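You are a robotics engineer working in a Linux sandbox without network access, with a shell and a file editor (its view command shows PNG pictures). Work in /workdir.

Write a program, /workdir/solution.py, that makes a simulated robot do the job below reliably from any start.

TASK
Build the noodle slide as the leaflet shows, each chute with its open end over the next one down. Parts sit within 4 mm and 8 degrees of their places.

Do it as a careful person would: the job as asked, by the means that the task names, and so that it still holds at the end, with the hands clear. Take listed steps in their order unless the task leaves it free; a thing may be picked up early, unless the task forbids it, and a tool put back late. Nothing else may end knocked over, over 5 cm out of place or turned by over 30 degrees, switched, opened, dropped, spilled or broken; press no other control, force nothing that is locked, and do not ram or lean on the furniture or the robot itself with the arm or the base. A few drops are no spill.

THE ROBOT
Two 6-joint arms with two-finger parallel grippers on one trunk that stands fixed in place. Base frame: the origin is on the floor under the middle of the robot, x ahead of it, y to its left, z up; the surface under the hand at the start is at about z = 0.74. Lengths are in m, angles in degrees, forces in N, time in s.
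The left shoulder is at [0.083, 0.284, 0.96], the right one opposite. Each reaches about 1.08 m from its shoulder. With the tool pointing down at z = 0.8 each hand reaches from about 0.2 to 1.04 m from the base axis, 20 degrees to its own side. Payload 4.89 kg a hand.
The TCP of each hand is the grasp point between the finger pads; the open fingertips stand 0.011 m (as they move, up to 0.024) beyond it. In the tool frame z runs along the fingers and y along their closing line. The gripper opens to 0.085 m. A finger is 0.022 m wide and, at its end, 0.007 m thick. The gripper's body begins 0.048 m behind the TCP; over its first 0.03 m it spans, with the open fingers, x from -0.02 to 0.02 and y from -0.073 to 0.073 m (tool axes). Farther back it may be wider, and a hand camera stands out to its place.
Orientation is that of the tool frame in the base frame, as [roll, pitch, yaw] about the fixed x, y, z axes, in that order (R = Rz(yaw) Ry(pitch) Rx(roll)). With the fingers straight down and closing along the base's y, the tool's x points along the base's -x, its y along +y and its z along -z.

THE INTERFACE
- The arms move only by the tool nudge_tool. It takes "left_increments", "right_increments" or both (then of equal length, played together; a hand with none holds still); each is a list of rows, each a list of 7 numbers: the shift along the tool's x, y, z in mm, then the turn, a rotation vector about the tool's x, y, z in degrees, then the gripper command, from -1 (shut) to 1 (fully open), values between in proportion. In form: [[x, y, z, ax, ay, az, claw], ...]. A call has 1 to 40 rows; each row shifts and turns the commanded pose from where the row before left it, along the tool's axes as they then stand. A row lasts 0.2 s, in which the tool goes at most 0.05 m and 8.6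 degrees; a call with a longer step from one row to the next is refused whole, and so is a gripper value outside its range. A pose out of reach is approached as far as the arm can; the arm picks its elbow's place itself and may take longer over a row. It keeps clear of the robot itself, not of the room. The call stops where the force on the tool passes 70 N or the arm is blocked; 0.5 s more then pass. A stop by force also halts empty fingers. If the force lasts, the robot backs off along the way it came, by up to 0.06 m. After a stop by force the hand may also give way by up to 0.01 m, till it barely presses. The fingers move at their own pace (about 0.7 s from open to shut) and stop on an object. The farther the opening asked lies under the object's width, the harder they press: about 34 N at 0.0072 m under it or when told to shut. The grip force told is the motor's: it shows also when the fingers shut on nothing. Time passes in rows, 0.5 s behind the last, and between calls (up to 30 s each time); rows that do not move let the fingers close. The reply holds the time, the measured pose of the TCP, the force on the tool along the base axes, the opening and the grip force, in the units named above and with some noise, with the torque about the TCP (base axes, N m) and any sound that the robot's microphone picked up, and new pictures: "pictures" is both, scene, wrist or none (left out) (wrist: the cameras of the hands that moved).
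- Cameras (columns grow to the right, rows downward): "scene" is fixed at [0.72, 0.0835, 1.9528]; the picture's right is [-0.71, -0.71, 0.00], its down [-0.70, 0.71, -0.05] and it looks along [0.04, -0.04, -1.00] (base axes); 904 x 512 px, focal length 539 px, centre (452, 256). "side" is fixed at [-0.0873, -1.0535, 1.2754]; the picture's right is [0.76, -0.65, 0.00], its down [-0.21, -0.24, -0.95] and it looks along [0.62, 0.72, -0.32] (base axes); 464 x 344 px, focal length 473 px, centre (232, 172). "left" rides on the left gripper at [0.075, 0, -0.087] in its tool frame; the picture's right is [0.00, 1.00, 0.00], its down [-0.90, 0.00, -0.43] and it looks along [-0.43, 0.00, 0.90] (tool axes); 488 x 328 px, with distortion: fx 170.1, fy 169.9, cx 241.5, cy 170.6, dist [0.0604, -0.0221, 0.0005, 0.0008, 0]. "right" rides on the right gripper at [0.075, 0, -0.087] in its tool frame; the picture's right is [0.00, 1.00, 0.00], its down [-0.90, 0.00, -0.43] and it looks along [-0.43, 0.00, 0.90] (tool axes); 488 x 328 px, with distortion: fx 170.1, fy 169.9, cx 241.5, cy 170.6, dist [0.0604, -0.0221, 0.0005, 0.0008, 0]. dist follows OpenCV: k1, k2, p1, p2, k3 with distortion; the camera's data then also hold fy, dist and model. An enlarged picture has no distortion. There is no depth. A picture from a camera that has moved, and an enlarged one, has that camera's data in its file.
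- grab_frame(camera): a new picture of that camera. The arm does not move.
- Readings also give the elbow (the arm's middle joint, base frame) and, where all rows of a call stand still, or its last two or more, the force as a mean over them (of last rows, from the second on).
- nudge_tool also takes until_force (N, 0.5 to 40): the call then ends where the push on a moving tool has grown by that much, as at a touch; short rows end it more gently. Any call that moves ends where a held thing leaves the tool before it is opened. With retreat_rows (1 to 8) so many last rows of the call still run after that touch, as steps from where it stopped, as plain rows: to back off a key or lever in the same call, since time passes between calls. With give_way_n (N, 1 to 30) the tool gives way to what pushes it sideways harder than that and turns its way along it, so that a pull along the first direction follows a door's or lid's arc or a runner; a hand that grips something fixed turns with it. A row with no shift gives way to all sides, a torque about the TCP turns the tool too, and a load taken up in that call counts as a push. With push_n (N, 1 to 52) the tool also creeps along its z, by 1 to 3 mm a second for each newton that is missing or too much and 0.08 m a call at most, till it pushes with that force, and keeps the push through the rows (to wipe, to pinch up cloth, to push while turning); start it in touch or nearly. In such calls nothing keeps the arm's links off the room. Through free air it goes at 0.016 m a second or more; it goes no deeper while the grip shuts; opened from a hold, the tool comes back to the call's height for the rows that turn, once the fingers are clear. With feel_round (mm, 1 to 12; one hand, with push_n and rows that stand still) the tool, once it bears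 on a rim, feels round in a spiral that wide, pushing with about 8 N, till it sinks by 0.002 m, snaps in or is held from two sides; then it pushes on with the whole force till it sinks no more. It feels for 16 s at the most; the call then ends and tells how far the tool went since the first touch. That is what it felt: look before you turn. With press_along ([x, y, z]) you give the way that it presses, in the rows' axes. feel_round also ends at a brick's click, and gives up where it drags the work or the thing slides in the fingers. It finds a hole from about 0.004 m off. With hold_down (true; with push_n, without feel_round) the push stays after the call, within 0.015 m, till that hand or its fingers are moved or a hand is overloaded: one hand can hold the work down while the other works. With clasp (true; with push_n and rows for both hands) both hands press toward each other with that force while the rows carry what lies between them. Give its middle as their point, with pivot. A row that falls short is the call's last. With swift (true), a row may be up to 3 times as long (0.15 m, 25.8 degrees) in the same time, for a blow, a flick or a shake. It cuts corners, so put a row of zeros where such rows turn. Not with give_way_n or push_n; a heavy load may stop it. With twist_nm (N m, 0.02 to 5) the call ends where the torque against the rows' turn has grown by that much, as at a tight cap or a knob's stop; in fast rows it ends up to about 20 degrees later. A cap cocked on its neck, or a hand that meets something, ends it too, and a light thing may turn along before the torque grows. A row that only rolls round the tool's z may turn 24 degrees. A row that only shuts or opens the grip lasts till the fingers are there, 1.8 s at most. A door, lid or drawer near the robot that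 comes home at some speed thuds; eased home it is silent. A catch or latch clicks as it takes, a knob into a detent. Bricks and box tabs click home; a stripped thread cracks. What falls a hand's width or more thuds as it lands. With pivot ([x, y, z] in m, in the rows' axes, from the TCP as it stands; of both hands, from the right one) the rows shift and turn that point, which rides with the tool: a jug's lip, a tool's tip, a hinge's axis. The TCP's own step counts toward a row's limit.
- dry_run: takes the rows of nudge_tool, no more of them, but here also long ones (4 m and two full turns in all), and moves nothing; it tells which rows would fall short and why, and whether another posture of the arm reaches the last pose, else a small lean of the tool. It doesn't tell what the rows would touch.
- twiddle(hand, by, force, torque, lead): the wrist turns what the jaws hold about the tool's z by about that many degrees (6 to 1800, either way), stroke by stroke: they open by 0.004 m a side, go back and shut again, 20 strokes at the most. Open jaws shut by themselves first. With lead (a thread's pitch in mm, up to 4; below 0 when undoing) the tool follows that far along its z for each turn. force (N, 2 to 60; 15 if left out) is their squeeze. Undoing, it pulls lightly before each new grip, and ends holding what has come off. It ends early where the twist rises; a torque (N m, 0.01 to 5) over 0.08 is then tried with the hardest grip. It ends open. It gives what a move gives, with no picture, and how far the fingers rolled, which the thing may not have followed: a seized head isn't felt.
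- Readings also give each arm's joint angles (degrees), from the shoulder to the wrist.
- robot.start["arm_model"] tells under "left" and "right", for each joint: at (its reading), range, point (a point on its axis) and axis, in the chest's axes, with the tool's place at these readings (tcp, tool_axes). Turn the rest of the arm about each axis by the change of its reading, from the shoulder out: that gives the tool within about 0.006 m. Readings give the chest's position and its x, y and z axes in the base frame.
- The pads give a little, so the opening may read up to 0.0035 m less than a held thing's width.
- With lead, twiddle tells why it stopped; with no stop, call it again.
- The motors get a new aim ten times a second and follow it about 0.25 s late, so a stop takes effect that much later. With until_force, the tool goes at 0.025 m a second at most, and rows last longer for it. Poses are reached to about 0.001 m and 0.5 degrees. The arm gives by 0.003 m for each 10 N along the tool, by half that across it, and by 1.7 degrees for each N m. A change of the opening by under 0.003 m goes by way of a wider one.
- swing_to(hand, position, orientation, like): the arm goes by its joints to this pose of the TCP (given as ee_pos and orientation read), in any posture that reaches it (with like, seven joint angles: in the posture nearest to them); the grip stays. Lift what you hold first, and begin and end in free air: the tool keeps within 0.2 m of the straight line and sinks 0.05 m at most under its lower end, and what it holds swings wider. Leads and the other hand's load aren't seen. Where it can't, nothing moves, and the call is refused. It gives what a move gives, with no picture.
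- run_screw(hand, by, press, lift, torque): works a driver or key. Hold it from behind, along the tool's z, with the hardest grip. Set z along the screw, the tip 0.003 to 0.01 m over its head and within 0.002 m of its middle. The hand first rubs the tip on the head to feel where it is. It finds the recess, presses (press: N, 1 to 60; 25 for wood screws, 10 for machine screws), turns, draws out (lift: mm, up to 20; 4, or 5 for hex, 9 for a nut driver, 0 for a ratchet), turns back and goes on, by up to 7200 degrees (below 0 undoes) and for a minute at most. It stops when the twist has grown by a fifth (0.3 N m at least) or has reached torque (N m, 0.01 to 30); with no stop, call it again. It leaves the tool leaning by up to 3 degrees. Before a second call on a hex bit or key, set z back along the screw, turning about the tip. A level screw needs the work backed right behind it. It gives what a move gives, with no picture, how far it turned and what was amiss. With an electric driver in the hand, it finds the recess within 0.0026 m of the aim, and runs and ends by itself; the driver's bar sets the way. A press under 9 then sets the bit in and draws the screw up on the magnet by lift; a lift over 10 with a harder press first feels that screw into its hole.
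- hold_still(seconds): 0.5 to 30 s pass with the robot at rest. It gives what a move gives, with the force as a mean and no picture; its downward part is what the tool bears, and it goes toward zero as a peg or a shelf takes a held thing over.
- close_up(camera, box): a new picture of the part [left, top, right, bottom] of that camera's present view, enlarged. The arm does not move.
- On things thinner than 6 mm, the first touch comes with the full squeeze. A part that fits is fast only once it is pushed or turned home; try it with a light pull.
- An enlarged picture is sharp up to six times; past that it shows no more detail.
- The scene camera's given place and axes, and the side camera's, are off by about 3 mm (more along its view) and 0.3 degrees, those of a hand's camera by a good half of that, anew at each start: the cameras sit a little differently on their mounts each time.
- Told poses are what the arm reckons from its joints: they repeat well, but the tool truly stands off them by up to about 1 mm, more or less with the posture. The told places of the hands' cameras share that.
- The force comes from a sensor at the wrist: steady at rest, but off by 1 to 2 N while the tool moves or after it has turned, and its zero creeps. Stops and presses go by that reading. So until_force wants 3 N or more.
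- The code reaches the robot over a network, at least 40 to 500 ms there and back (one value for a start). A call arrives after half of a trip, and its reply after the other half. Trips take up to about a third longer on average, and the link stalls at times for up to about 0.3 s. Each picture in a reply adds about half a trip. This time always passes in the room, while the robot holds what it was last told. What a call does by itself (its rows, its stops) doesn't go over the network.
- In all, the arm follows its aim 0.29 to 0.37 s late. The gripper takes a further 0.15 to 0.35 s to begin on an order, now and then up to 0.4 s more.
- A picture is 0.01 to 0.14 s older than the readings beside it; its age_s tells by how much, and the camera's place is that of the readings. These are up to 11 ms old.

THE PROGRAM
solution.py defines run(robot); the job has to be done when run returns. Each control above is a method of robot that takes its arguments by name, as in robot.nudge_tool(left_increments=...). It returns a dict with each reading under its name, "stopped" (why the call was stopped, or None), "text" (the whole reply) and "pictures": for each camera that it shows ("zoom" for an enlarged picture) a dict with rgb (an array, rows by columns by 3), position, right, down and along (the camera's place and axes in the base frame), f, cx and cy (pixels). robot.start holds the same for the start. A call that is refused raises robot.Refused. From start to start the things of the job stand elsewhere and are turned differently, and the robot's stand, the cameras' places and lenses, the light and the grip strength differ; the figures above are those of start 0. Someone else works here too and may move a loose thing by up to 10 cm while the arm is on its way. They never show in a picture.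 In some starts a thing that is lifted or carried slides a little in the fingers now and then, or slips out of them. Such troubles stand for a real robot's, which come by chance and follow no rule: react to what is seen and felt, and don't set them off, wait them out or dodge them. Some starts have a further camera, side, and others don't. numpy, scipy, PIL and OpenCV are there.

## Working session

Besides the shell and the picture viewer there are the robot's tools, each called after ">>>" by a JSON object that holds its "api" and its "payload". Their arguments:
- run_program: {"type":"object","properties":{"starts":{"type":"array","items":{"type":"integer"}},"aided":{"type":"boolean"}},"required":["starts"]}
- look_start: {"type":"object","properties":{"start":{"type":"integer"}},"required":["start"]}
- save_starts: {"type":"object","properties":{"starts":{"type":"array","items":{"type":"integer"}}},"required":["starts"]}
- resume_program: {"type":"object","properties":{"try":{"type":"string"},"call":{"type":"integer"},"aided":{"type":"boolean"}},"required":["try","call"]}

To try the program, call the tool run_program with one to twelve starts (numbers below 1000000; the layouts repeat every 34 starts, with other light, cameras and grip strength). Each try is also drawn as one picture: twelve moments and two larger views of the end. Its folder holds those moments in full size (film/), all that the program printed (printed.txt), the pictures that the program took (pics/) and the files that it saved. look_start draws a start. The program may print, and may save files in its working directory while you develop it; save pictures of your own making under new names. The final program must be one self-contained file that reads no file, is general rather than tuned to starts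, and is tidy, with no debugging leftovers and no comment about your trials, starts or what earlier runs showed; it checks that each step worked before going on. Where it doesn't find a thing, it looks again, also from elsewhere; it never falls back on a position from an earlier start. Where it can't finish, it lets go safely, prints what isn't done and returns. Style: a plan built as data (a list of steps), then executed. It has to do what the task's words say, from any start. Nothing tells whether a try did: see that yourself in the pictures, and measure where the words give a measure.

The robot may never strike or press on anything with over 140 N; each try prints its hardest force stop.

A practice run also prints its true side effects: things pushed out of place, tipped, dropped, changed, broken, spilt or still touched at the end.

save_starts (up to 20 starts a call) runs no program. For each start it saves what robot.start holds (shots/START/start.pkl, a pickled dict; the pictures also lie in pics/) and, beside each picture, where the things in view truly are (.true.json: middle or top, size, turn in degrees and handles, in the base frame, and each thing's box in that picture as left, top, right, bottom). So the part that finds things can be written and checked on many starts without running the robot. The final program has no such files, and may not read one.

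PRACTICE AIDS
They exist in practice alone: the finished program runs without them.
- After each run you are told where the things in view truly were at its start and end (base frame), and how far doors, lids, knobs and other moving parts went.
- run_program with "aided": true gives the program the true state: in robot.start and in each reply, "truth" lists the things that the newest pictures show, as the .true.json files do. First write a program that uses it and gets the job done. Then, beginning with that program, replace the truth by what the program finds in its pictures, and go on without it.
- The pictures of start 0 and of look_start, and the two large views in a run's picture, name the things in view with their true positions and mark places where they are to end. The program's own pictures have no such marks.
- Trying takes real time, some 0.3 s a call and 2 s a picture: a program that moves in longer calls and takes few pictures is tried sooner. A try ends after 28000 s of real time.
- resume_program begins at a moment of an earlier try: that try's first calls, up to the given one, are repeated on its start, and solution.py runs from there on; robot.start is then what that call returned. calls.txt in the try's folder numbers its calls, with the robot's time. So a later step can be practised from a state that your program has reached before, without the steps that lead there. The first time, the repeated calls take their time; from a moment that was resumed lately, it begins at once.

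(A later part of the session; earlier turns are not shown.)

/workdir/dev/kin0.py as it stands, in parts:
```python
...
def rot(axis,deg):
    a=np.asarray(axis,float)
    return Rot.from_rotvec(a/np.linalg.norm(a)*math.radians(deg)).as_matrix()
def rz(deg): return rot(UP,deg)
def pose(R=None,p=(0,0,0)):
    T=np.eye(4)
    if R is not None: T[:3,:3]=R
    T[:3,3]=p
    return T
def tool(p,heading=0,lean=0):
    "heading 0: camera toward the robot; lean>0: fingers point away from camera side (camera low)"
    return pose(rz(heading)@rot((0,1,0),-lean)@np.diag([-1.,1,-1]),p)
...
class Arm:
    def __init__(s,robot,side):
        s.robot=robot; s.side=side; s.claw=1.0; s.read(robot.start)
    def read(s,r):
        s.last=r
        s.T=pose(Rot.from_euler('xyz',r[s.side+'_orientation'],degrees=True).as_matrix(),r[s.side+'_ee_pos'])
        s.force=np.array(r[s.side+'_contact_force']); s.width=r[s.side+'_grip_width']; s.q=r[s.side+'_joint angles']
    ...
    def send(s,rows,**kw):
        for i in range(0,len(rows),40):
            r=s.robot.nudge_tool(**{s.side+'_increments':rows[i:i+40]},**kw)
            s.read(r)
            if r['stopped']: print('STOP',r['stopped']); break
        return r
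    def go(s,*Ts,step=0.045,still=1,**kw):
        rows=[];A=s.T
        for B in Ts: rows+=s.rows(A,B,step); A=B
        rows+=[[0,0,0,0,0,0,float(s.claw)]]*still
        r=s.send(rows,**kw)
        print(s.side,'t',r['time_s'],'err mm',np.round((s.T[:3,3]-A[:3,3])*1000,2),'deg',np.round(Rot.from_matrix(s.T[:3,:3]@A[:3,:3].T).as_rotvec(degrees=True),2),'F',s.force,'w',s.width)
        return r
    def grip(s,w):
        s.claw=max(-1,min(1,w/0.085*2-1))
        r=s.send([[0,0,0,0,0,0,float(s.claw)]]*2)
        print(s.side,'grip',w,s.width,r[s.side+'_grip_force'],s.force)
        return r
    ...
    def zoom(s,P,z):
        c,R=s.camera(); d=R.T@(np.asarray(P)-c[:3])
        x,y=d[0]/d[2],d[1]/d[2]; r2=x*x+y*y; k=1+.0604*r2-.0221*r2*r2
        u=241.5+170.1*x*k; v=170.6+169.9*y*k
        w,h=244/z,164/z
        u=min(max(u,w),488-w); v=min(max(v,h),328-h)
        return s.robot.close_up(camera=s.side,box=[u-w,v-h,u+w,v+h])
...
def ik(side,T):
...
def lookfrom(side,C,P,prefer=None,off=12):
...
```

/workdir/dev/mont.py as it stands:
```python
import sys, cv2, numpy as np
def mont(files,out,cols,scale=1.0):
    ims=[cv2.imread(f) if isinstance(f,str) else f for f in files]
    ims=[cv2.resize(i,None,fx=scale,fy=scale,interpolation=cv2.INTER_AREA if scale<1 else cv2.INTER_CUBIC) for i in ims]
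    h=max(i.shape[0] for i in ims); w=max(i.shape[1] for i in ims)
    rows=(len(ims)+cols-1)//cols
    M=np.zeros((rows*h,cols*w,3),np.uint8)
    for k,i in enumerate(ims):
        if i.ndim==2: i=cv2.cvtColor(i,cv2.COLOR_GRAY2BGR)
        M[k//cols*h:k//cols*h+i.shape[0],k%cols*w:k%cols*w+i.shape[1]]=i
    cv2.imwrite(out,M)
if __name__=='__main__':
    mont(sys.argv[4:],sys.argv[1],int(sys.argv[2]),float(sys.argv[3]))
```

View /workdir/dev/m.png

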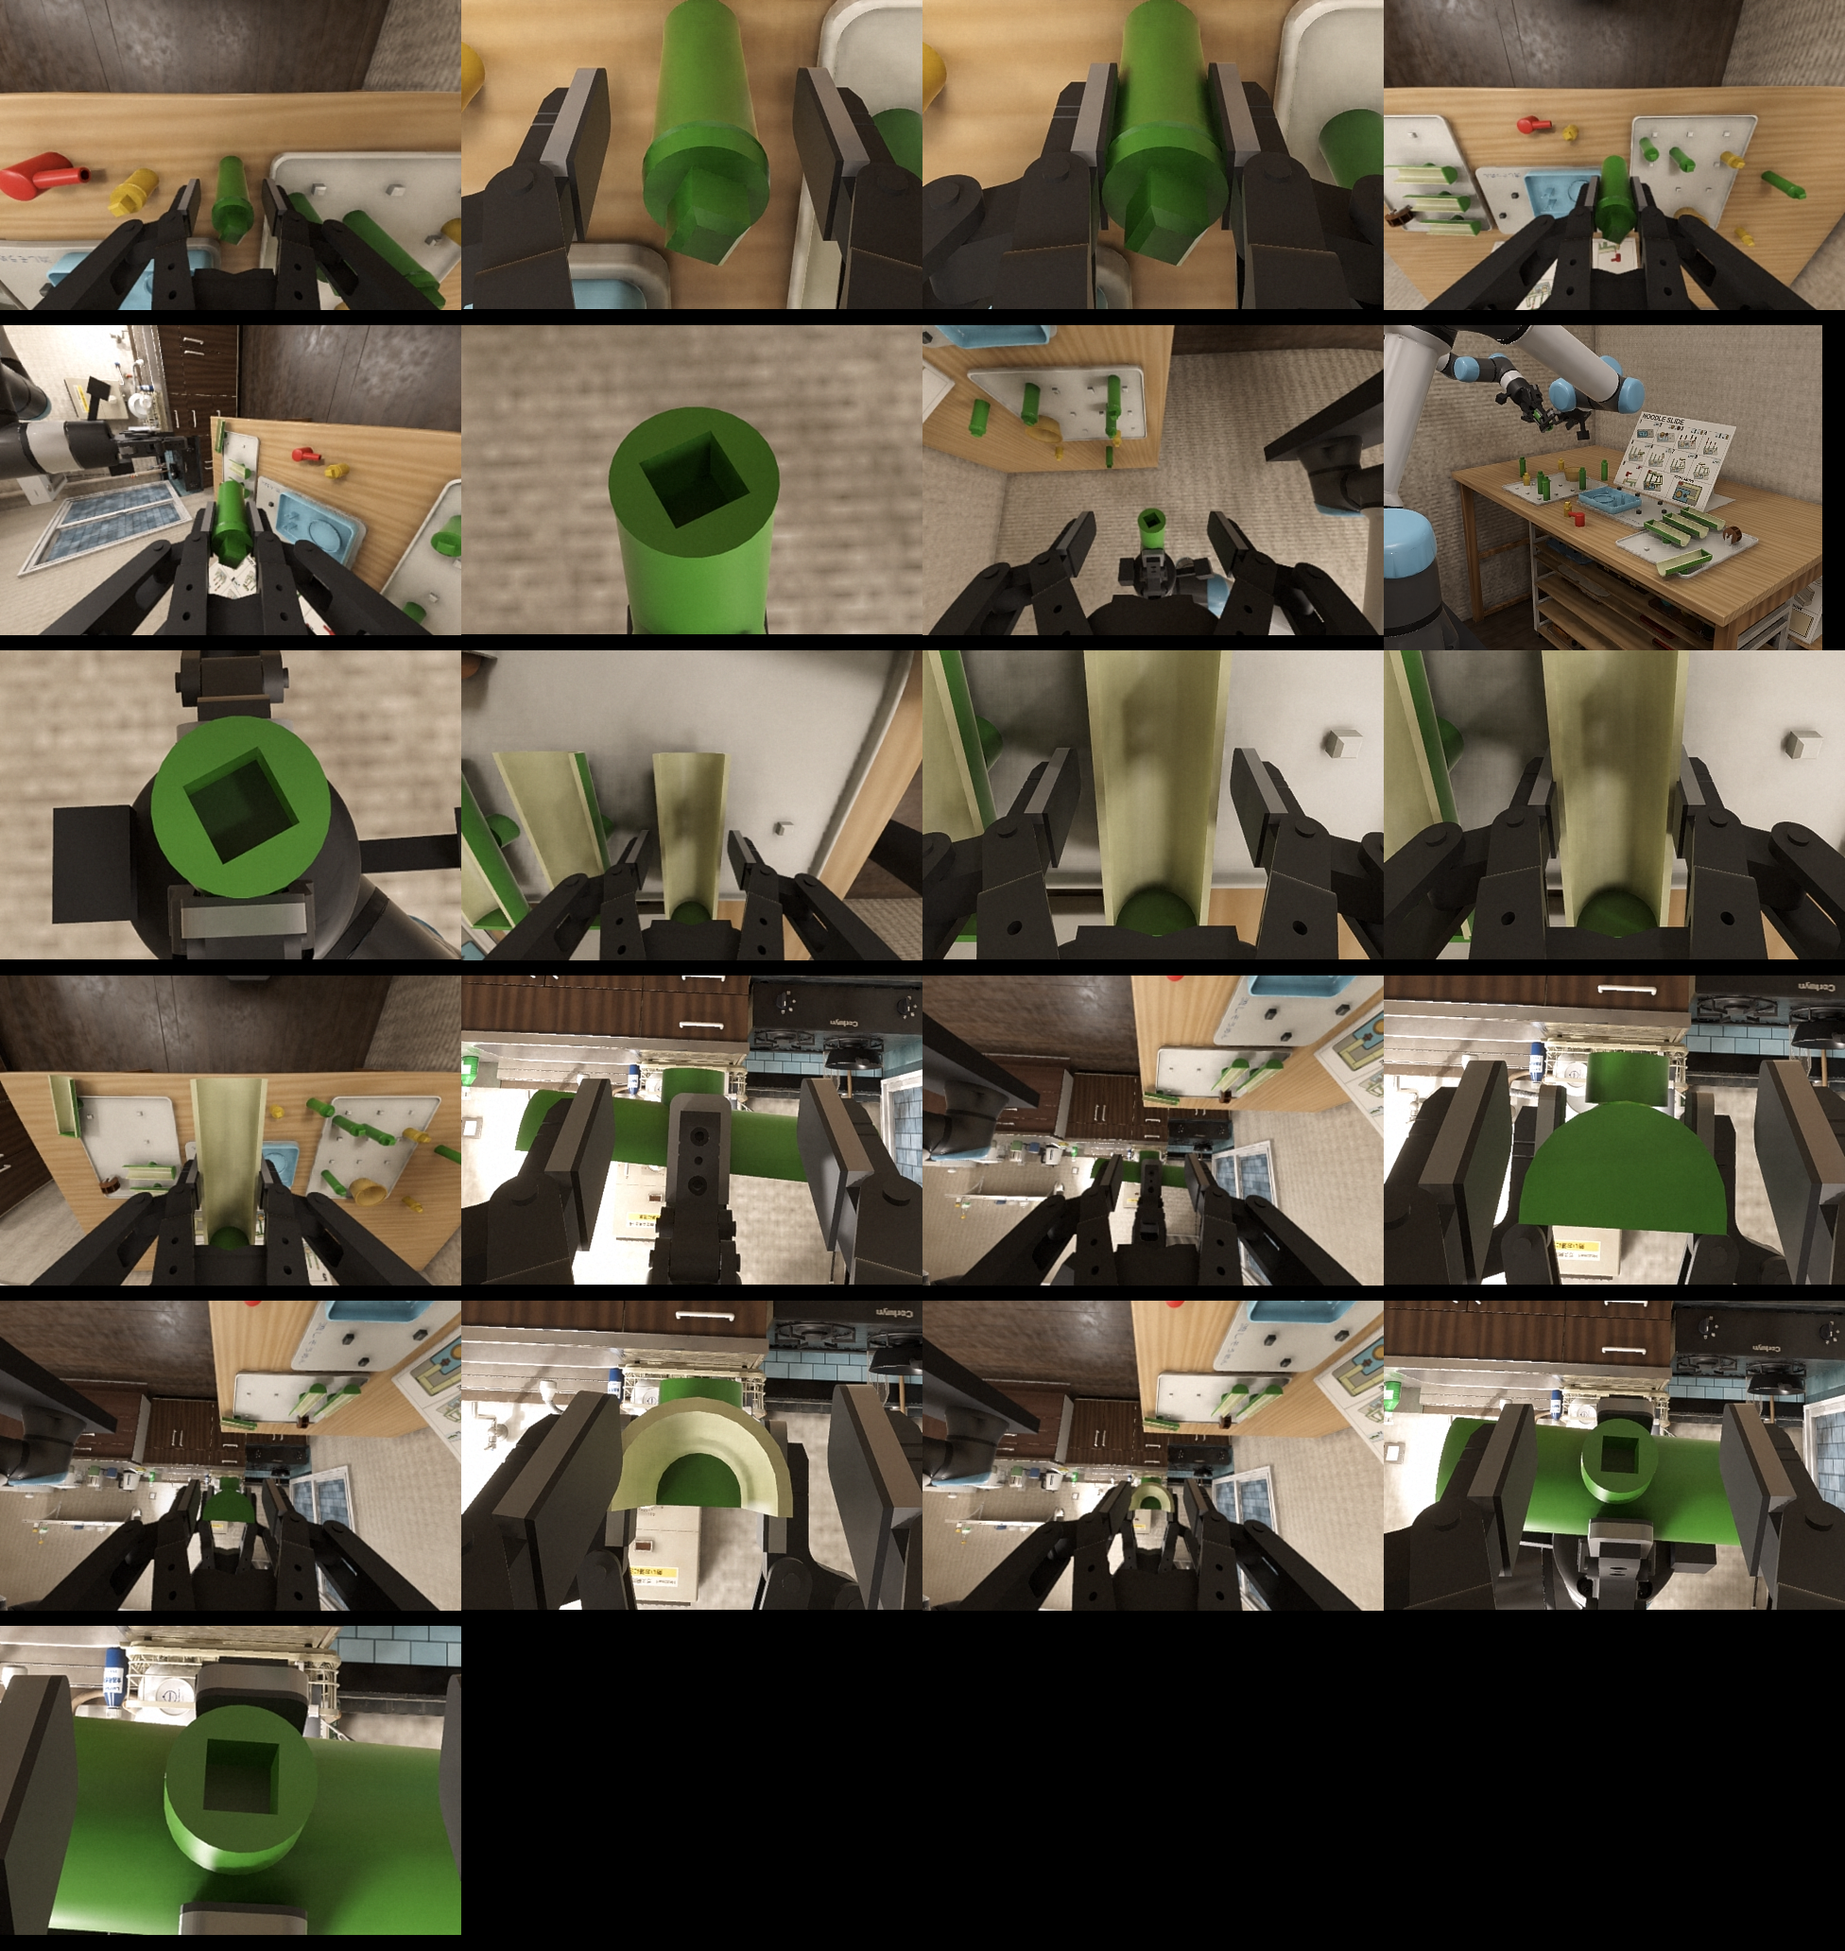

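```bash
cd /workdir; cat > dev/meas.py <<'E'
import json,numpy as np,cv2,sys
sys.path.insert(0,'dev')
from mont import mont
def load(f):
    p=json.load(open(f+'.json')); p={k:(np.array(v) if isinstance(v,list) else v) for k,v in p.items()}
    p['rgb']=cv2.imread(f+'.png')[...,::-1].copy(); return p
def proj(p,P):
    d=P-np.array(p['position']); z=d@p['along']
    x,y=(d@p['right'])/z,(d@p['down'])/z
    if 'dist' in p:
        r2=x*x+y*y;k=1+p['dist'][0]*r2+p['dist'][1]*r2*r2; x,y=x*k,y*k
    return p['cx']+p['f']*x, p['cy']+p['f']*y
def plane(p,O,ex,ey,xr,yr,res,grid=10,gain=1.0):
    xs=np.arange(xr[0],xr[1],res); ys=np.arange(yr[1],yr[0],-res)
    X,Y=np.meshgrid(xs,ys)
    u,v=proj(p,np.array(O)+X[...,None]*np.array(ex)/1000+Y[...,None]*np.array(ey)/1000)
    im=cv2.remap(p['rgb'][...,::-1].copy(),u.astype('f4'),v.astype('f4'),cv2.INTER_CUBIC)
    im=np.clip(im*gain,0,255).astype('u1'); o=im.copy()
    for x in range(int(np.ceil(xr[0]/grid))*grid,int(xr[1]),grid):
        c=int(round((x-xr[0])/res)); cv2.line(o,(c,0),(c,9999),(255,255,255),1); cv2.putText(im,str(x),(c+2,10),0,0.35,(0,255,255))
    for y in range(int(np.ceil(yr[0]/grid))*grid,int(yr[1]),grid):
        c=int(round((yr[1]-y)/res)); cv2.line(o,(0,c),(9999,c),(255,255,255),1); cv2.putText(im,str(y),(2,c-2),0,0.35,(0,255,255))
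    return cv2.addWeighted(im,0.8,o,0.2,0)
def ray(p,u,v):
    d=p['along']+p['right']*(u-p['cx'])/p['f']+p['down']*(v-p['cy'])/p['f']; return p['position'],d/np.linalg.norm(d)
def tri(*rs):
    A=sum(np.eye(3)-np.outer(d,d) for o,d in rs); b=sum((np.eye(3)-np.outer(d,d))@o for o,d in rs)
    P=np.linalg.solve(A,b); return P,[round(1000*np.linalg.norm(np.cross(P-o,d)),2) for o,d in rs]
E
cat > dev/t.py <<'E'
import sys; sys.path.insert(0,'dev')
from meas import *
a=np.radians(-89); ex=np.array([np.cos(a),np.sin(a),0]); ey=np.array([-ex[1],ex[0],0])
p=load('runs/002_start0/pics/006_zoom'); q=load('runs/004_start0/pics/007_zoom')
mont([plane(x,(0.879,-0.062,0.752),ex,ey,(-170,170),(-120,120),0.35,20,1.4) for x in (p,q)],'dev/m.png',2)
E
python3 dev/t.py
```

```text
(no output)
```

View /workdir/dev/m.png

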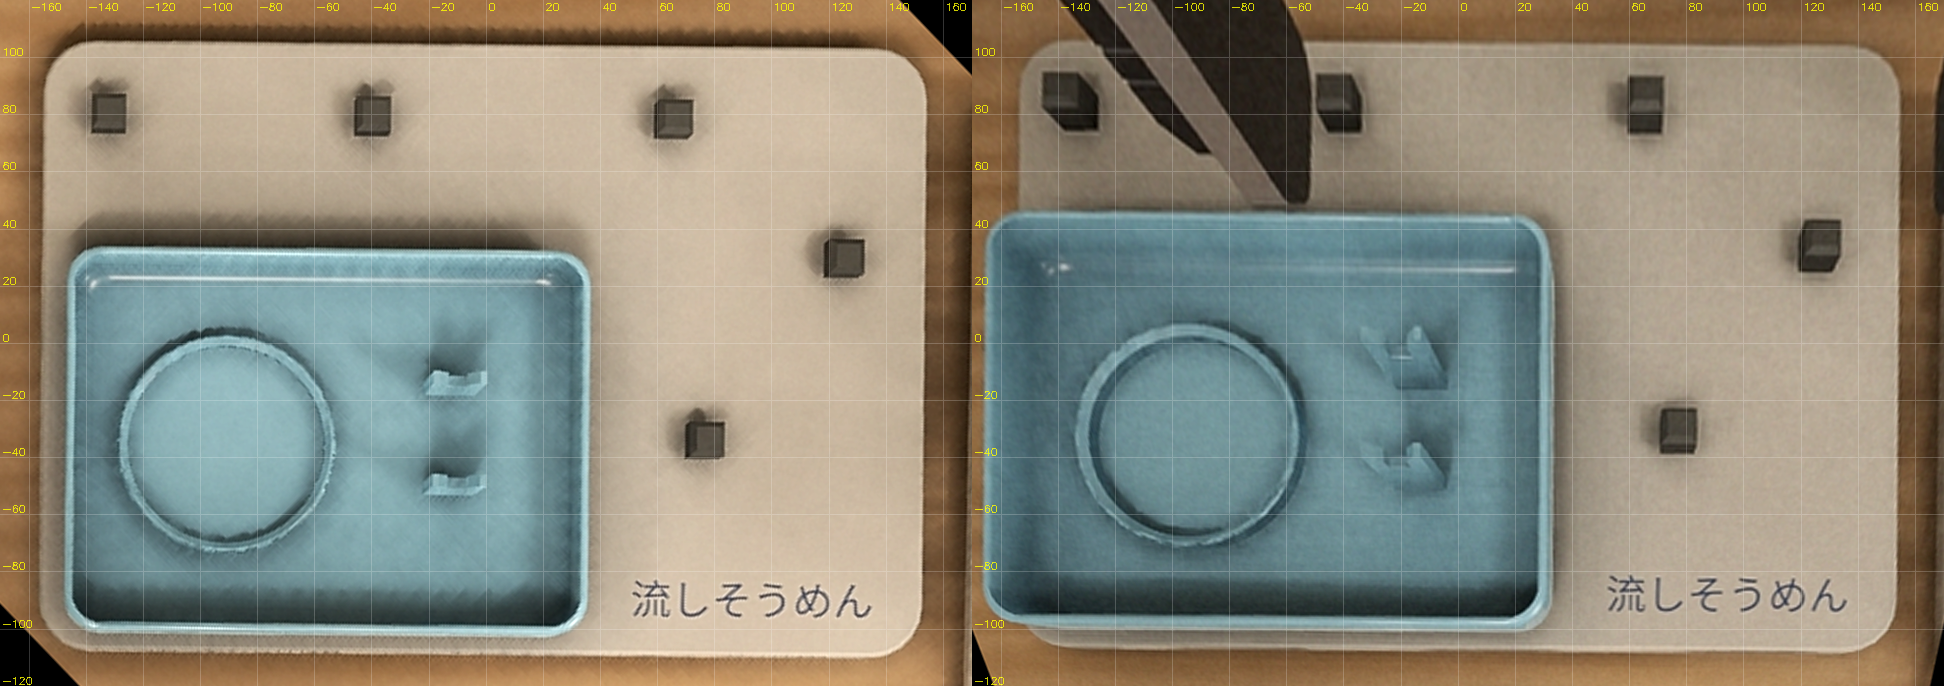

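```bash
cd /workdir; cat dev/kin0.py > solution.py; cat >> solution.py <<'E'
def extra(r):
    t=[l for l in r['text'].split('\n') if not l.startswith(('left_','right_','time_s','chest','left joints','right joints'))]
    if t: print('   ',t)
def tr(robot,name,P):
    T=robot.grab_frame(camera='right')['truth']
    print([ (t['name'],t['centre'],t['yaw'],t['tilt']) for t in T if name in t['name'] and np.linalg.norm(np.array(t['centre'][:2])-P[:2])<0.05 or 'base' in t['name']])
def step(R,d,n=1):
    for i in range(n):
        r=R.send([[*map(float,R.T[:3,:3].T@np.array(d)),0,0,0,R.claw],[0,0,0,0,0,0,R.claw],[0,0,0,0,0,0,R.claw]])
        print('  ',np.round(R.T[:3,3]*1000,1),r['right_mean force'],r['right_torque']); extra(r)
def run(robot):
    L=Arm(robot,'left'); R=Arm(robot,'right')
    R.grip(0.04)
    R.go(tool((0.687,0.016,0.9),24.3),still=2); R.go(tool((0.687,0.016,0.77),24.3),still=2)
    R.grip(0)
    P=np.array([0.8473,-0.1396,0])
    R.go(tool((0.687,0.016,0.86),24.3),tool(P+[0,0,0.86]),still=2); R.go(tool(P+[0,0,0.797]),still=2); R.zoom(P+[0,0,0.77],4)
    step(R,[0,0,-1.5],14)
    R.zoom(P+[0,0,0.77],4); tr(robot,'short',P)
    step(R,[0,0,1.5],5)
    tr(robot,'short',P)
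    r=R.go(tool(P+[0,0,0.77]),step=0.002,until_force=15,still=0); extra(r)
    print('side'); step(R,[1.5,0,0],4); tr(robot,'short',P); step(R,[-1.5,0,0],4)
    R.grip(0.04)
    R.go(tool(P+[0,0,0.9]),tool((0.673,0.105,0.9),-26.7),still=2); R.go(tool((0.673,0.105,0.805),-26.7),still=2); R.grip(0)
    R.go(tool((0.673,0.105,0.9),-26.7),tool(P+[0,0,0.9]),still=2)
    for off in ([0.003,0,0],[0.002,0,0],[0.001,0,0],[-0.001,0,0],[-0.002,0,0],[-0.003,0,0],[0,0.003,0],[0,0.002,0],[0,0.001,0],[0,-0.001,0],[0,-0.002,0],[0,-0.003,0]):
        R.go(tool(P+off+[0,0,0.869]),still=2)
        r=R.go(tool(P+off+[0,0,0.858]),step=0.001,until_force=5,still=0); print(off,np.round(R.T[:3,3]*1000,1))
    R.go(tool(P+[0,0,0.869]),still=2);R.zoom(P+[0,0,0.8],4)
    step(R,[0,0,-2],11)
    R.grip(0.04); R.go(tool(P+[0,0,0.95]),pictures='both')
E
```

```text
(no output)
```

>>> {"api": "run_program", "payload": {"starts": [0], "aided": true}}

```text
start 0: the program ran to its end; ended at 123 s after 83 calls; force stops 0; side effects: none; picture: runs/006_start0/film.png
truly, at the start (base frame, m): noodle slide base middle [0.879, -0.062, 0.765], turned -89.0 degrees; short post middle [0.687, 0.016, 0.764], turned -65.0 degrees; chute middle [0.677, -0.461, 0.765], turned 167.0 degrees; long post middle [0.737, 0.246, 0.786], turned -176.0 degrees; chute middle [0.776, -0.316, 0.765], turned -90.0 degrees; long post middle [0.8, 0.475, 0.782], turned -157.0 degrees; short post middle [0.985, 0.468, 0.764], turned -38.0 degrees; chute middle [0.855, -0.316, 0.765], turned -90.0 degrees; long post middle [0.714, 0.176, 0.786], turned -77.0 degrees; long post middle [1.026, 0.231, 0.782], turned 83.0 degrees; chute middle [0.934, -0.316, 0.765], turned -90.0 degrees; long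 post middle [0.882, 0.189, 0.786], turned -74.0 degrees; long post middle [0.673, 0.105, 0.782], turned 154.0 degrees; short post middle [0.748, 0.362, 0.768], turned 77.0 degrees; spout middle [0.67, -0.05, 0.759], turned 94.0 degrees; water wheel middle [0.905, -0.44, 0.769], turned -90.0 degrees
truly, at the end (base frame, m): noodle slide base middle [0.88, -0.062, 0.765], turned -89.0 degrees; short post middle [0.849, -0.139, 0.778], turned -89.0 degrees; chute middle [0.677, -0.461, 0.765], turned 167.0 degrees; long post middle [0.737, 0.246, 0.786], turned -176.0 degrees; chute middle [0.776, -0.316, 0.765], turned -90.0 degrees; long post middle [0.8, 0.475, 0.782], turned -157.0 degrees; short post middle [0.985, 0.468, 0.764], turned -38.0 degrees; chute middle [0.855, -0.316, 0.765], turned -90.0 degrees; long post middle [0.714, 0.176, 0.786], turned -77.0 degrees; long post middle [1.026, 0.231, 0.782], turned 83.0 degrees; chute middle [0.934, -0.316, 0.765], turned -90.0 degrees; long post middle [0.882, 0.189, 0.786], turned -74.0 degrees; long post middle [0.849, -0.139, 0.832], turned -179.0 degrees; short post middle [0.748, 0.362, 0.768], turned 77.0 degrees; spout middle [0.67, -0.05, 0.759], turned 94.0 degrees; water wheel middle [0.905, -0.44, 0.769], turned -90.0 degrees
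 -0.2] F [-1.7  0.2  0.2] w 0.026
[0, 0.002, 0] [ 847.1 -137.4  866.7]
right t 91.2 err mm [-0.2 -0.4 -0.3] deg [-0.  -0.1 -0.2] F [ 0.3  0.1 -0.5] w 0.026
STOP stopped in row 8 (right hand): the force on the tool changed by as much as was asked; the commanded pose now lies on the row's line, as far along as the tool got
right t 93.5 err mm [0.9 0.  7. ] deg [ 0.3 -0.2  0.3] F [0.  0.2 1.3] w 0.026
[0, 0.001, 0] [ 848.2 -138.6  865. ]
right t 94.8 err mm [-1.6  0.1 -0.4] deg [-0.4  0.5 -0.2] F [-0.6  0.   0.1] w 0.026
STOP stopped in row 6 (right hand): the force on the tool changed by as much as was asked; the commanded pose now lies on the row's line, as far along as the tool got
right t 96.7 err mm [-0.1  0.   8.9] deg [ 0.   0.1 -0.2] F [0.5 0.1 0.3] w 0.026
[0, -0.001, 0] [ 847.2 -140.6  866.9]
right t 98.0 err mm [-1.   0.2 -0.3] deg [ 0.   0.1 -0.2] F [0.4 0.2 0. ] w 0.026
STOP stopped in row 6 (right hand): the force on the tool changed by as much as was asked; the commanded pose now lies on the row's line, as far along as the tool got
right t 99.9 err mm [-0.2  0.1  8.7] deg [-0.   0.1  0.3] F [-0.4  0.3  1.1] w 0.026
[0, -0.002, 0] [ 847.1 -141.5  866.7]
right t 101.2 err mm [-0.3 -0.4 -0.4] deg [ 0.   0.1 -0.2] F [ 0.2 -0.7 -0.6] w 0.026
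STOP stopped in row 7 (right hand): the force on the tool changed by as much as was asked; the commanded pose now lies on the row's line, as far along as the tool got
right t 103.2 err mm [ 0.1 -0.3  8.8] deg [ 0.   0.1 -0.2] F [-0.5  0.1  0.8] w 0.026
[0, -0.003, 0] [ 847.4 -142.9  866.8]
right t 104.5 err mm [ 0.  -0.1 -0.3] deg [ 0.3 -0.2  0.3] F [ 0.1 -0.6 -0.1] w 0.026
   [ 847.1 -139.6  866.6] [0.32, 0.18, -0.14] [-0.03, 0.0, 0.01]
   [ 847.6 -139.6  865.2] [0.65, 0.45, 2.28] [-0.05, -0.06, 0.01]
   [ 848.  -139.1  864.7] [1.36, 0.22, 3.82] [0.01, -0.12, 0.01]
   [ 846.9 -139.2  861.1] [0.85, 0.11, 0.82] [-0.07, 0.0, 0.0]
   [ 846.9 -139.2  859.1] [-0.35, -0.07, 0.14] [0.01, -0.11, 0.01]
   [ 847.  -139.2  857.3] [-0.38, -0.25, 0.58] [0.02, -0.16, 0.0]
   [ 847.1 -139.4  856.1] [0.91, -0.26, 3.05] [0.01, -0.29, 0.02]
   [ 848.4 -139.2  854.9] [3.19, -0.31, 4.74] [0.06, -0.2, 0.01]
   [ 848.3 -139.2  854.7] [3.85, -0.43, 7.16] [0.02, -0.22, 0.01]
   [ 848.4 -139.1  854.6] [2.93, -0.92, 11.18] [0.11, -0.09, 0.01]
   [ 848.6 -139.   854.6] [1.95, -1.05, 14.58] [0.04, -0.12, 0.01]
right grip 0.04 0.0404 0.0 [-0.4 -0.3  0.6]
right t 122.3 err mm [-0.6 -0.9 -7.3] deg [ 0.3  0.2 -0.2] F [ 0.4  0.6 -0.5] w 0.0404
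```

```bash
cd /workdir; grep -v -e '^STOP' -e '^right t' runs/006_start0/printed.txt | cut -c1-220 | head -50
```

```text
right grip 0.04 0.04 0.0 [ 0.3  0.3 -0.2]
right grip 0 0.026 33.6 [ 1.5  0.7 -0.2]
   [ 846.9 -139.4  795.4] [0.35, 0.44, -0.92] [-0.04, 0.02, 0.0]
   [ 847.2 -139.2  793.5] [-0.2, 1.01, -0.88] [-0.17, -0.06, 0.0]
   [ 847.3 -139.5  792.7] [-0.21, 0.71, 0.34] [-0.2, -0.05, 0.0]
   [ 847.2 -139.4  790.4] [-0.03, 0.14, -0.36] [-0.1, -0.09, 0.0]
   [ 847.4 -139.6  789.4] [-0.3, 0.09, -0.39] [-0.02, -0.05, 0.01]
   [ 847.4 -139.5  787.4] [-0.85, 0.7, -0.1] [-0.09, -0.13, 0.02]
   [ 847.5 -139.5  786.2] [-1.29, 0.33, -0.6] [-0.03, -0.17, 0.01]
   [ 847.3 -139.4  784.2] [-0.42, 0.94, -0.61] [-0.18, -0.05, 0.01]
   [ 847.4 -139.3  784.1] [-0.8, 1.22, 1.05] [-0.17, -0.12, 0.01]
   [ 847.4 -139.3  784. ] [-1.36, 1.21, 3.88] [-0.24, -0.11, 0.0]
   [ 847.4 -139.3  784. ] [-2.5, 1.07, 7.45] [-0.27, -0.12, -0.01]
   [ 847.6 -139.3  784. ] [-2.93, 0.97, 9.36] [-0.27, -0.07, -0.01]
   [ 847.6 -139.2  783.9] [-2.19, -1.02, 12.61] [-0.27, -0.12, -0.01]
   [ 847.7 -139.2  783.9] [-4.23, -0.03, 14.76] [-0.3, 0.02, -0.02]
[('noodle slide base', [0.879, -0.062, 0.765], -89.0, 0), ('short post', [0.848, -0.139, 0.778], -89.0, 0)]
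   [ 847.7 -139.2  783.9] [-2.05, -1.0, 12.58] [-0.3, -0.04, -0.01]
   [ 847.6 -139.2  783.9] [-0.91, -0.82, 9.0] [-0.27, -0.05, -0.01]
   [ 847.6 -139.2  784. ] [-0.17, -0.59, 7.1] [-0.28, -0.05, -0.01]
   [ 847.7 -139.2  784. ] [-1.14, 0.77, 4.23] [-0.19, -0.09, 0.0]
   [ 847.4 -139.2  784. ] [0.6, -0.88, 1.99] [-0.13, -0.13, -0.01]
[('noodle slide base', [0.879, -0.062, 0.765], -89.0, 0), ('short post', [0.848, -0.139, 0.778], -89.0, 0)]
    ["stopped in row 6 (right hand): the force on the tool changed by as much as was asked; the commanded pose now lies on the row's line, as far along as the tool got"]
side
   [ 847.8 -139.2  784. ] [-2.72, -0.7, 3.14] [0.01, 0.12, -0.03]
   [ 848.5 -139.3  783.9] [-4.88, -1.85, 3.57] [-0.04, 0.15, -0.04]
   [ 850.1 -138.9  783.8] [-4.98, -1.12, 3.28] [0.06, 0.13, -0.02]
   [ 851.8 -138.8  784. ] [-5.51, -0.99, 2.75] [0.0, 0.06, 0.0]
[('noodle slide base', [0.882, -0.061, 0.765], -89.0, 0), ('short post', [0.852, -0.139, 0.778], -89.0, 0)]
   [ 851.7 -138.8  784. ] [-1.3, -0.48, 1.9] [0.03, -0.02, 0.0]
   [ 850.7 -139.1  784. ] [2.8, 0.46, -0.19] [-0.12, 0.02, 0.01]
   [ 850.2 -139.2  784. ] [4.37, 0.57, 1.24] [-0.05, -0.06, -0.01]
   [ 848.7 -139.3  784. ] [4.52, 0.53, 1.6] [-0.1, -0.03, -0.02]
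right grip 0.04 0.0404 0.0 [ 0.   0.1 -0.6]
right grip 0 0.026 34.0 [-0.5  0.4  0.5]
[0.003, 0, 0] [ 850.  -139.3  858.4]
[0.002, 0, 0] [ 849.7 -139.8  857.9]
[0.001, 0, 0] [ 848.3 -139.2  858.9]
[-0.001, 0, 0] [ 845.9 -139.7  866.8]
[-0.002, 0, 0] [ 845.3 -139.8  866.9]
[-0.003, 0, 0] [ 844.5 -139.4  866.9]
[0, 0.003, 0] [ 847.9 -136.8  865.5]
[0, 0.002, 0] [ 847.1 -137.4  866.7]
[0, 0.001, 0] [ 848.2 -138.6  865. ]
[0, -0.001, 0] [ 847.2 -140.6  866.9]
[0, -0.002, 0] [ 847.1 -141.5  866.7]
[0, -0.003, 0] [ 847.4 -142.9  866.8]
   [ 847.1 -139.6  866.6] [0.32, 0.18, -0.14] [-0.03, 0.0, 0.01]
   [ 847.6 -139.6  865.2] [0.65, 0.45, 2.28] [-0.05, -0.06, 0.01]
```

```bash
cd /workdir; cat > dev/truth.py <<'E'
import json,glob
def truth(s):
    T={}
    for f in glob.glob(f'/workdir/shots/{s}/pics/*.true.json'):
        for t in json.load(open(f))['things']:
            T[(t['name'],tuple(t['centre']))]=t
    return list(T.values())
E
cat > dev/t.py <<'E'
import sys; sys.path.insert(0,'dev')
from kin0 import *
from truth import truth
def ok(side,T,m=14):
    q=ik(side,T)
    return q is not None and q[3]>m and abs(q[6])<170 and abs(q[5]-90)<70
CH=[((-40,81,158),0),((65,81,122),0),((125,31,86),-90),((77,-33,50),180)]
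for s in range(20):
    t=[t for t in truth(s) if 'base' in t['name']][0]
    B=pose(rz(t['yaw']),t['centre'][:2]+[0.74]); out=''
    for p,y in CH:
        X=B@pose(rz(y),np.array(p)/1000)
        for side in('left','right'):
            res='  -  '
            for roll in (0,10,20,30):
                l=[abs(lean) for lean in range(-50,51,5) for h in (0,180) for sg in(1,-1) if ok(side,X@pose(rot((1,0,0),sg*roll),(0,0,.03))@tool((0,0,0),h,lean))]
                if l: res='%2d/%2d'%(roll,min(l)); break
            out+=' '+side[0]+res
        out+=' |'
    X=B@pose(None,np.array([-132,81,194+22])/1000)
    for side in('left','right'):
        l=[abs(lean) for lean in range(-50,51,5) for h in range(0,360,10) if ok(side,X@tool((0,0,0),h,lean))]
        l2=[abs(lean) for lean in range(-50,51,5) for h in (0,180) if ok(side,X@tool((0,0,0),h,lean))]
        out+=' %s%s,%s'%(side[0],min(l) if l else '-',min(l2) if l2 else '-')
    print('%2d'%s,'%.2f %5.2f %4d'%(*t['centre'][:2],t['yaw']),out)
E
python3 dev/t.py
```

```text
 0 0.88 -0.06  -89  l10/45 r10/35 | l30/40 r 0/45 | l10/50 r 0/ 0 | l 0/25 r 0/ 0 | l20,- r35,-
 1 0.87 -0.08   95  l 0/10 r 0/ 0 | l 0/ 0 r 0/ 0 | l 0/ 0 r 0/ 0 | l 0/15 r 0/15 | l25,35 r0,0
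 2 0.85  0.05  -85  l 0/20 r20/30 | l 0/40 r10/25 | l 0/20 r 0/ 0 | l 0/ 0 r 0/ 0 | l5,10 r50,-
 3 0.84  0.07  -91  l 0/15 r10/40 | l 0/30 r 0/30 | l 0/10 r 0/ 0 | l 0/ 0 r 0/ 0 | l5,5 r50,-
 4 0.83 -0.05  -90  l 0/35 r 0/30 | l10/40 r 0/ 5 | l 0/30 r 0/ 0 | l 0/ 5 r 0/ 0 | l10,25 r25,-
 5 0.85  0.05  -88  l 0/25 r20/25 | l 0/40 r 0/45 | l 0/15 r 0/ 0 | l 0/ 0 r 0/ 0 | l5,10 r45,-
 6 0.88 -0.05  -91  l10/50 r10/35 | l30/30 r 0/35 | l 0/50 r 0/ 0 | l 0/20 r 0/ 0 | l20,- r35,-
 7 0.83  0.00  -88  l 0/20 r 0/45 | l 0/40 r 0/20 | l 0/20 r 0/ 0 | l 0/ 0 r 0/ 0 | l5,5 r30,-
 8 0.85 -0.10  -89  l10/35 r 0/35 | l30/30 r 0/10 | l10/50 r 0/ 0 | l 0/20 r 0/ 0 | l15,40 r25,-
 9 0.85 -0.10  -92  l10/45 r 0/30 | l30/30 r 0/ 5 | l10/45 r 0/ 0 | l 0/20 r 0/ 0 | l20,50 r25,-
10 0.83 -0.15  -90  l10/40 r 0/15 | l  -   r 0/ 0 | l30/40 r 0/ 0 | l 0/30 r 0/ 0 | l20,40 r15,35
11 0.85  0.01  -87  l 0/30 r10/35 | l 0/45 r 0/35 | l 0/25 r 0/ 0 | l 0/ 0 r 0/ 0 | l5,15 r35,-
12 0.86 -0.05  -90  l10/30 r 0/50 | l20/35 r 0/25 | l 0/40 r 0/ 0 | l 0/15 r 0/ 0 | l15,40 r30,-
13 0.82  0.04  180  l 0/10 r 0/ 0 | l 0/ 0 r 0/ 0 | l 0/ 0 r 0/ 0 | l 0/ 0 r 0/ 0 | l30,30 r20,25
14 0.85  0.06  -92  l 0/35 r10/50 | l 0/50 r 0/35 | l 0/15 r 0/ 0 | l 0/ 0 r 0/ 0 | l5,30 r-,-
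15 0.89 -0.15  -91  l  -   r10/20 | l  -   r 0/30 | l  -   r 0/ 0 | l10/40 r 0/ 0 | l30,- r25,-
16 0.81 -0.11   -2  l 0/ 0 r 0/ 0 | l 0/10 r 0/ 5 | l10/40 r 0/20 | l 0/30 r 0/ 0 | l0,0 r0,0
17 0.83 -0.03  -91  l 0/35 r 0/35 | l10/35 r 0/10 | l 0/25 r 0/ 0 | l 0/ 0 r 0/ 0 | l10,20 r30,-
18 0.83 -0.04  -90  l 0/35 r 0/35 | l10/40 r 0/10 | l 0/30 r 0/ 0 | l 0/ 5 r 0/ 0 | l10,25 r25,-
19 0.80  0.11  179  l 0/ 0 r 0/ 5 | l 0/ 0 r 0/ 0 | l 0/ 0 r 0/ 0 | l 0/ 0 r 0/ 0 | l20,20 r25,25
```

```bash
cd /workdir; python3 - <<'E'
s=open('dev/kin0.py').read()
s=s.replace("s.claw=1.0; s.read(robot.start)","s.claw=1.0; s.read(robot.start); s.cmd=s.T.copy(); s.quiet=True")
s=s.replace("rows=[];A=s.T\n","rows=[];A=s.cmd\n")
s=s.replace("        print(s.side,'t',r['time_s']","        s.cmd=A if not r['stopped'] else s.T.copy()\n        if not s.quiet or np.linalg.norm(s.T[:3,3]-A[:3,3])>0.003 and not kw.get('until_force'): print(s.side,'t',r['time_s']")
s=s.replace("if r['stopped']: print('STOP',r['stopped']); break","if r['stopped']:\n                if not kw.get('until_force'): print('STOP',r['stopped'])\n                break")
s=s.replace("        print(s.side,'grip'","        if w==0: print(s.side,'grip'")
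open('dev/kin0.py','w').write(s)
E
cat dev/kin0.py > solution.py; cat >> solution.py <<'E'
def tr(robot,name,P,cam='scene'):
    T=robot.grab_frame(camera=cam)['truth']
    print([ (t['name'],t['centre'],t['yaw'],t['tilt']) for t in T if name in t['name'] and np.linalg.norm(np.array(t['centre'][:2])-P[:2])<0.05])
def view(A,C,P,z,**k):
    T,q=lookfrom(A.side,np.array(C),P,**k)
    if T is None: print('no pose',C); return
    A.go(T,still=3); A.zoom(P,z)
def run(robot):
    L=Arm(robot,'left'); R=Arm(robot,'right')
    # pictures of the hands
    R.go(tool((0.65,-0.1,1.05),0,0)); P=np.array([0.65,-0.1,1.13])
    view(L,P+[0,0.33,0],P,1.3,off=22)
    R.grip(0.026);R.go(tool((0.65,-0.1,1.05),90,0),still=3); L.zoom(P,1.3); L.zoom(P-[0,0,.04],3)
    R.grip(0.085); L.zoom(P-[0,0,.04],3)
    R.go(tool((0.65,-0.1,1.05),-90,0),still=3); L.zoom(P,1.3)
    R.grip(0.055)
    # spout
    R.go(tool((0.67,-0.0665,0.9),4,0),still=2); R.zoom((0.67,-0.05,0.76),4)
    R.go(tool((0.67,-0.0665,0.9),94,0),tool((0.67,-0.0665,0.772),94,0),still=2); R.grip(0);R.zoom((0.67,-0.05,0.76),3)
    P=np.array([0.65,-0.1,1.04])
    R.go(tool((0.67,-0.0665,0.9),94,0),tool((0.65,-0.1,1.05),0,0),still=2); L.zoom(P,6)
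    R.go(tool((0.65,-0.1,1.05),90,0),still=2); L.zoom(P,6)
    R.go(tool((0.67,-0.0665,0.9),94,0),tool((0.67,-0.0665,0.7725),94,0),still=2); R.grip(0.055); R.go(tool((0.67,-0.0665,0.9),94,0))
    # chute
    R.go(tool((0.776,-0.316,0.9),90,0),tool((0.776,-0.316,0.777),90,0),still=2); R.grip(0)
    R.go(tool((0.776,-0.316,0.9),90,0),tool((0.65,-0.1,1.05),0,0),still=2); L.zoom(P,4)
    R.go(tool((0.65,-0.1,1.05),90,0),still=2); L.zoom(P,6)
    R.go(tool((0.776,-0.316,0.9),90,0),tool((0.776,-0.316,0.79),90,0),still=2); R.go(tool((0.776,-0.316,0.775),90,0),step=0.002,until_force=4); print(R.T[:3,3]); R.grip(0.06)
    R.go(tool((0.776,-0.316,0.9),90,0)); tr(robot,'chute',np.array([0.776,-0.316]))
    # rolled across grip
    for roll in (15,25):
        X=pose(rot((0,1,0),-roll),(0.776,-0.316,0.779))@tool((0,0,0),90,0)
        R.go(X@pose(None,(0,0,-0.08)),X,still=2); R.grip(0); R.go(pose(None,(0,0,0.05))@X); robot.hold_still(seconds=15); tr(robot,'chute',np.array([0.776,-0.316]),'right')
        R.go(pose(None,(0,0,0.012))@X,still=2); R.go(pose(None,(0,0,-0.002))@X,step=0.002,until_force=4); print(R.T[:3,3]); R.grip(0.06); R.go(X@pose(None,(0,0,-0.08))); tr(robot,'chute',np.array([0.776,-0.316]),'right')
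    # wall pinch
    R.grip(0.02)
    for roll in (25,):
        X=pose(rot((0,1,0),-roll),(0.776,-0.316,0.779))@pose(None,(-0.0175,0,0.005))@tool((0,0,0),90,0)
        R.go(X@pose(None,(0,0,-0.08)),X,still=2); R.grip(0); R.go(pose(None,(0,0,0.05))@X); robot.hold_still(seconds=15); tr(robot,'chute',np.array([0.776,-0.316]),'right')
        R.go(pose(None,(0,0,0.012))@X,still=2); R.go(pose(None,(0,0,-0.002))@X,step=0.002,until_force=4); print(R.T[:3,3]); R.grip(0.02); R.go(X@pose(None,(0,0,-0.08))); tr(robot,'chute',np.array([0.776,-0.316]),'right')
    # yaw tolerance
    R.grip(0.04)
    R.go(tool((0.687,0.016,0.9),24.3),still=2); R.go(tool((0.687,0.016,0.77),24.3),still=2)
    R.grip(0)
    P=np.array([0.848,-0.1393,0])
    R.go(tool((0.687,0.016,0.86),24.3),tool(P+[0,0,0.86]),still=2)
    for yaw in (8,5,3,-3,-5,-8,0):
        R.go(tool(P+[0,0,0.798],yaw),still=2)
        R.go(tool(P+[0,0,0.78],yaw),step=0.001,until_force=5,still=0); print(yaw,np.round(R.T[:3,3]*1000,1))
    R.go(tool(P+[0,0,0.77],yaw),step=0.001,until_force=30,still=0); print(R.last['text'][-200:])
    R.go(tool(P+[0,0,0.80],yaw),step=0.001,until_force=4,still=0); print('pull',np.round(R.T[:3,3]*1000,1),R.force)
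    R.go(tool(P+[0,0,0.77],yaw),step=0.001,until_force=5,still=0)
    R.grip(0.04); R.go(tool(P+[0,0,0.95]),tool((0.5,-0.3,1.0)))
    # cup, forks
    L.go(tool((0.6,0.3,1.05)),tool((0.84,0.25,0.88),50,30),still=2); L.zoom((0.93,0.33,0.77),3)
    L.go(tool((0.8,0.1,0.92),0,20),tool((0.83,-0.03,0.83),-30,30),still=2); L.zoom((0.846,-0.05,0.775),5)
    L.go(tool((0.80,-0.05,0.82),0,35),still=2); L.zoom((0.846,-0.05,0.775),5); L.zoom((0.846,0,0.765),1.6)
    L.go(tool((0.80,-0.05,0.92),0,35),tool((0.8,0.1,0.95),0,35),still=2); L.zoom((1.1,-0.06,0.85),1.3)
    L.go(tool((0.5,0.3,1.0)))
E
```

```text
(no output)
```

>>> {"api": "run_program", "payload": {"starts": [0], "aided": true}}

```text
start 0: the program ran to its end; ended at 227 s after 100 calls; force stops 0; side effects: none; picture: runs/007_start0/film.png
truly, at the start (base frame, m): noodle slide base middle [0.879, -0.062, 0.765], turned -89.0 degrees; short post middle [0.687, 0.016, 0.764], turned -65.0 degrees; chute middle [0.677, -0.461, 0.765], turned 167.0 degrees; long post middle [0.737, 0.246, 0.786], turned -176.0 degrees; chute middle [0.776, -0.316, 0.765], turned -90.0 degrees; long post middle [0.8, 0.475, 0.782], turned -157.0 degrees; short post middle [0.985, 0.468, 0.764], turned -38.0 degrees; chute middle [0.855, -0.316, 0.765], turned -90.0 degrees; long post middle [0.714, 0.176, 0.786], turned -77.0 degrees; long post middle [1.026, 0.231, 0.782], turned 83.0 degrees; chute middle [0.934, -0.316, 0.765], turned -90.0 degrees; long post middle [0.882, 0.189, 0.786], turned -74.0 degrees; long post middle [0.673, 0.105, 0.782], turned 154.0 degrees; short post middle [0.748, 0.362, 0.768], turned 77.0 degrees; spout middle [0.67, -0.05, 0.759], turned 94.0 degrees; water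 wheel middle [0.905, -0.44, 0.769], turned -90.0 degrees
truly, at the end (base frame, m): noodle slide base middle [0.882, -0.063, 0.765], turned -92.0 degrees; short post middle [0.847, -0.139, 0.778], turned -89.0 degrees; chute middle [0.679, -0.461, 0.765], turned 167.0 degrees; long post middle [0.737, 0.246, 0.786], turned -176.0 degrees; chute middle [0.778, -0.316, 0.765], turned -90.0 degrees; long post middle [0.8, 0.475, 0.782], turned -157.0 degrees; short post middle [0.985, 0.468, 0.764], turned -38.0 degrees; chute middle [0.857, -0.316, 0.765], turned -90.0 degrees; long post middle [0.714, 0.176, 0.786], turned -77.0 degrees; long post middle [1.026, 0.231, 0.782], turned 83.0 degrees; chute middle [0.936, -0.316, 0.765], turned -90.0 degrees; long post middle [0.882, 0.189, 0.786], turned -74.0 degrees; long post middle [0.673, 0.105, 0.782], turned 154.0 degrees; short post middle [0.748, 0.362, 0.768], turned 77.0 degrees; spout middle [0.67, -0.051, 0.759], turned 95.0 degrees; water wheel middle [0.906, -0.44, 0.769], turned -90.0 degrees
right grip 0 0.03 33.5 [ 5.1  1.9 -0.6]
right grip 0 0.0396 33.5 [ 4.3  1.2 -0.1]
[ 0.7759 -0.3164  0.7775]
[('chute', [0.776, -0.316, 0.765], -90.0, 0)]
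right grip 0 0.04 33.5 [-0.6  0.2  1.9]
[('chute', [0.777, -0.316, 0.814], -89.0, 0)]
[ 0.7761 -0.3161  0.7794]
[('chute', [0.777, -0.316, 0.765], -89.0, 0)]
right grip 0 0.04 33.6 [-5.5  0.4  5.8]
[('chute', [0.779, -0.317, 0.813], -89.0, 5)]
[ 0.7751 -0.316   0.7864]
[('chute', [0.779, -0.317, 0.765], -89.0, 0)]
right grip 0 0.0076 34.0 [0.8 0.6 8. ]
[('chute', [0.778, -0.316, 0.81], -87.0, 4)]
[ 0.7592 -0.3164  0.7817]
[('chute', [0.778, -0.316, 0.765], -90.0, 0)]
right grip 0 0.026 34.6 [-2.1 -0.5  1. ]
8 [ 848.4 -139.7  794.6]
5 [ 848.5 -138.9  793.8]
3 [ 848.3 -139.6  785.2]
-3 [ 847.8 -139.5  785.2]
-5 [ 847.8 -139.4  790.1]
-8 [ 847.8 -139.   790.7]
0 [ 847.6 -138.9  785.3]
[0.0, 1.0, 0.0], [-0.0001, 0.0, 1.0]]
stopped in row 16 (right hand): the force on the tool changed by as much as was asked; the commanded pose now lies on the row's line, as far along as the tool got
pull [ 847.8 -139.1  799.1] [-0.6  0.4  0. ]
```

```bash
cd /workdir; ls runs/007_start0/pics/*zoom.png | xargs -n1 basename | tr '\n' ' ';  python3 dev/mont.py dev/m.png 4 1.0 $(ls runs/007_start0/pics/*zoom.png )
```

```text
004_zoom.png 008_zoom.png 009_zoom.png 011_zoom.png 014_zoom.png 018_zoom.png 022_zoom.png 024_zoom.png 027_zoom.png 036_zoom.png 039_zoom.png 116_zoom.png 118_zoom.png 120_zoom.png 121_zoom.png 123_zoom.png 
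```

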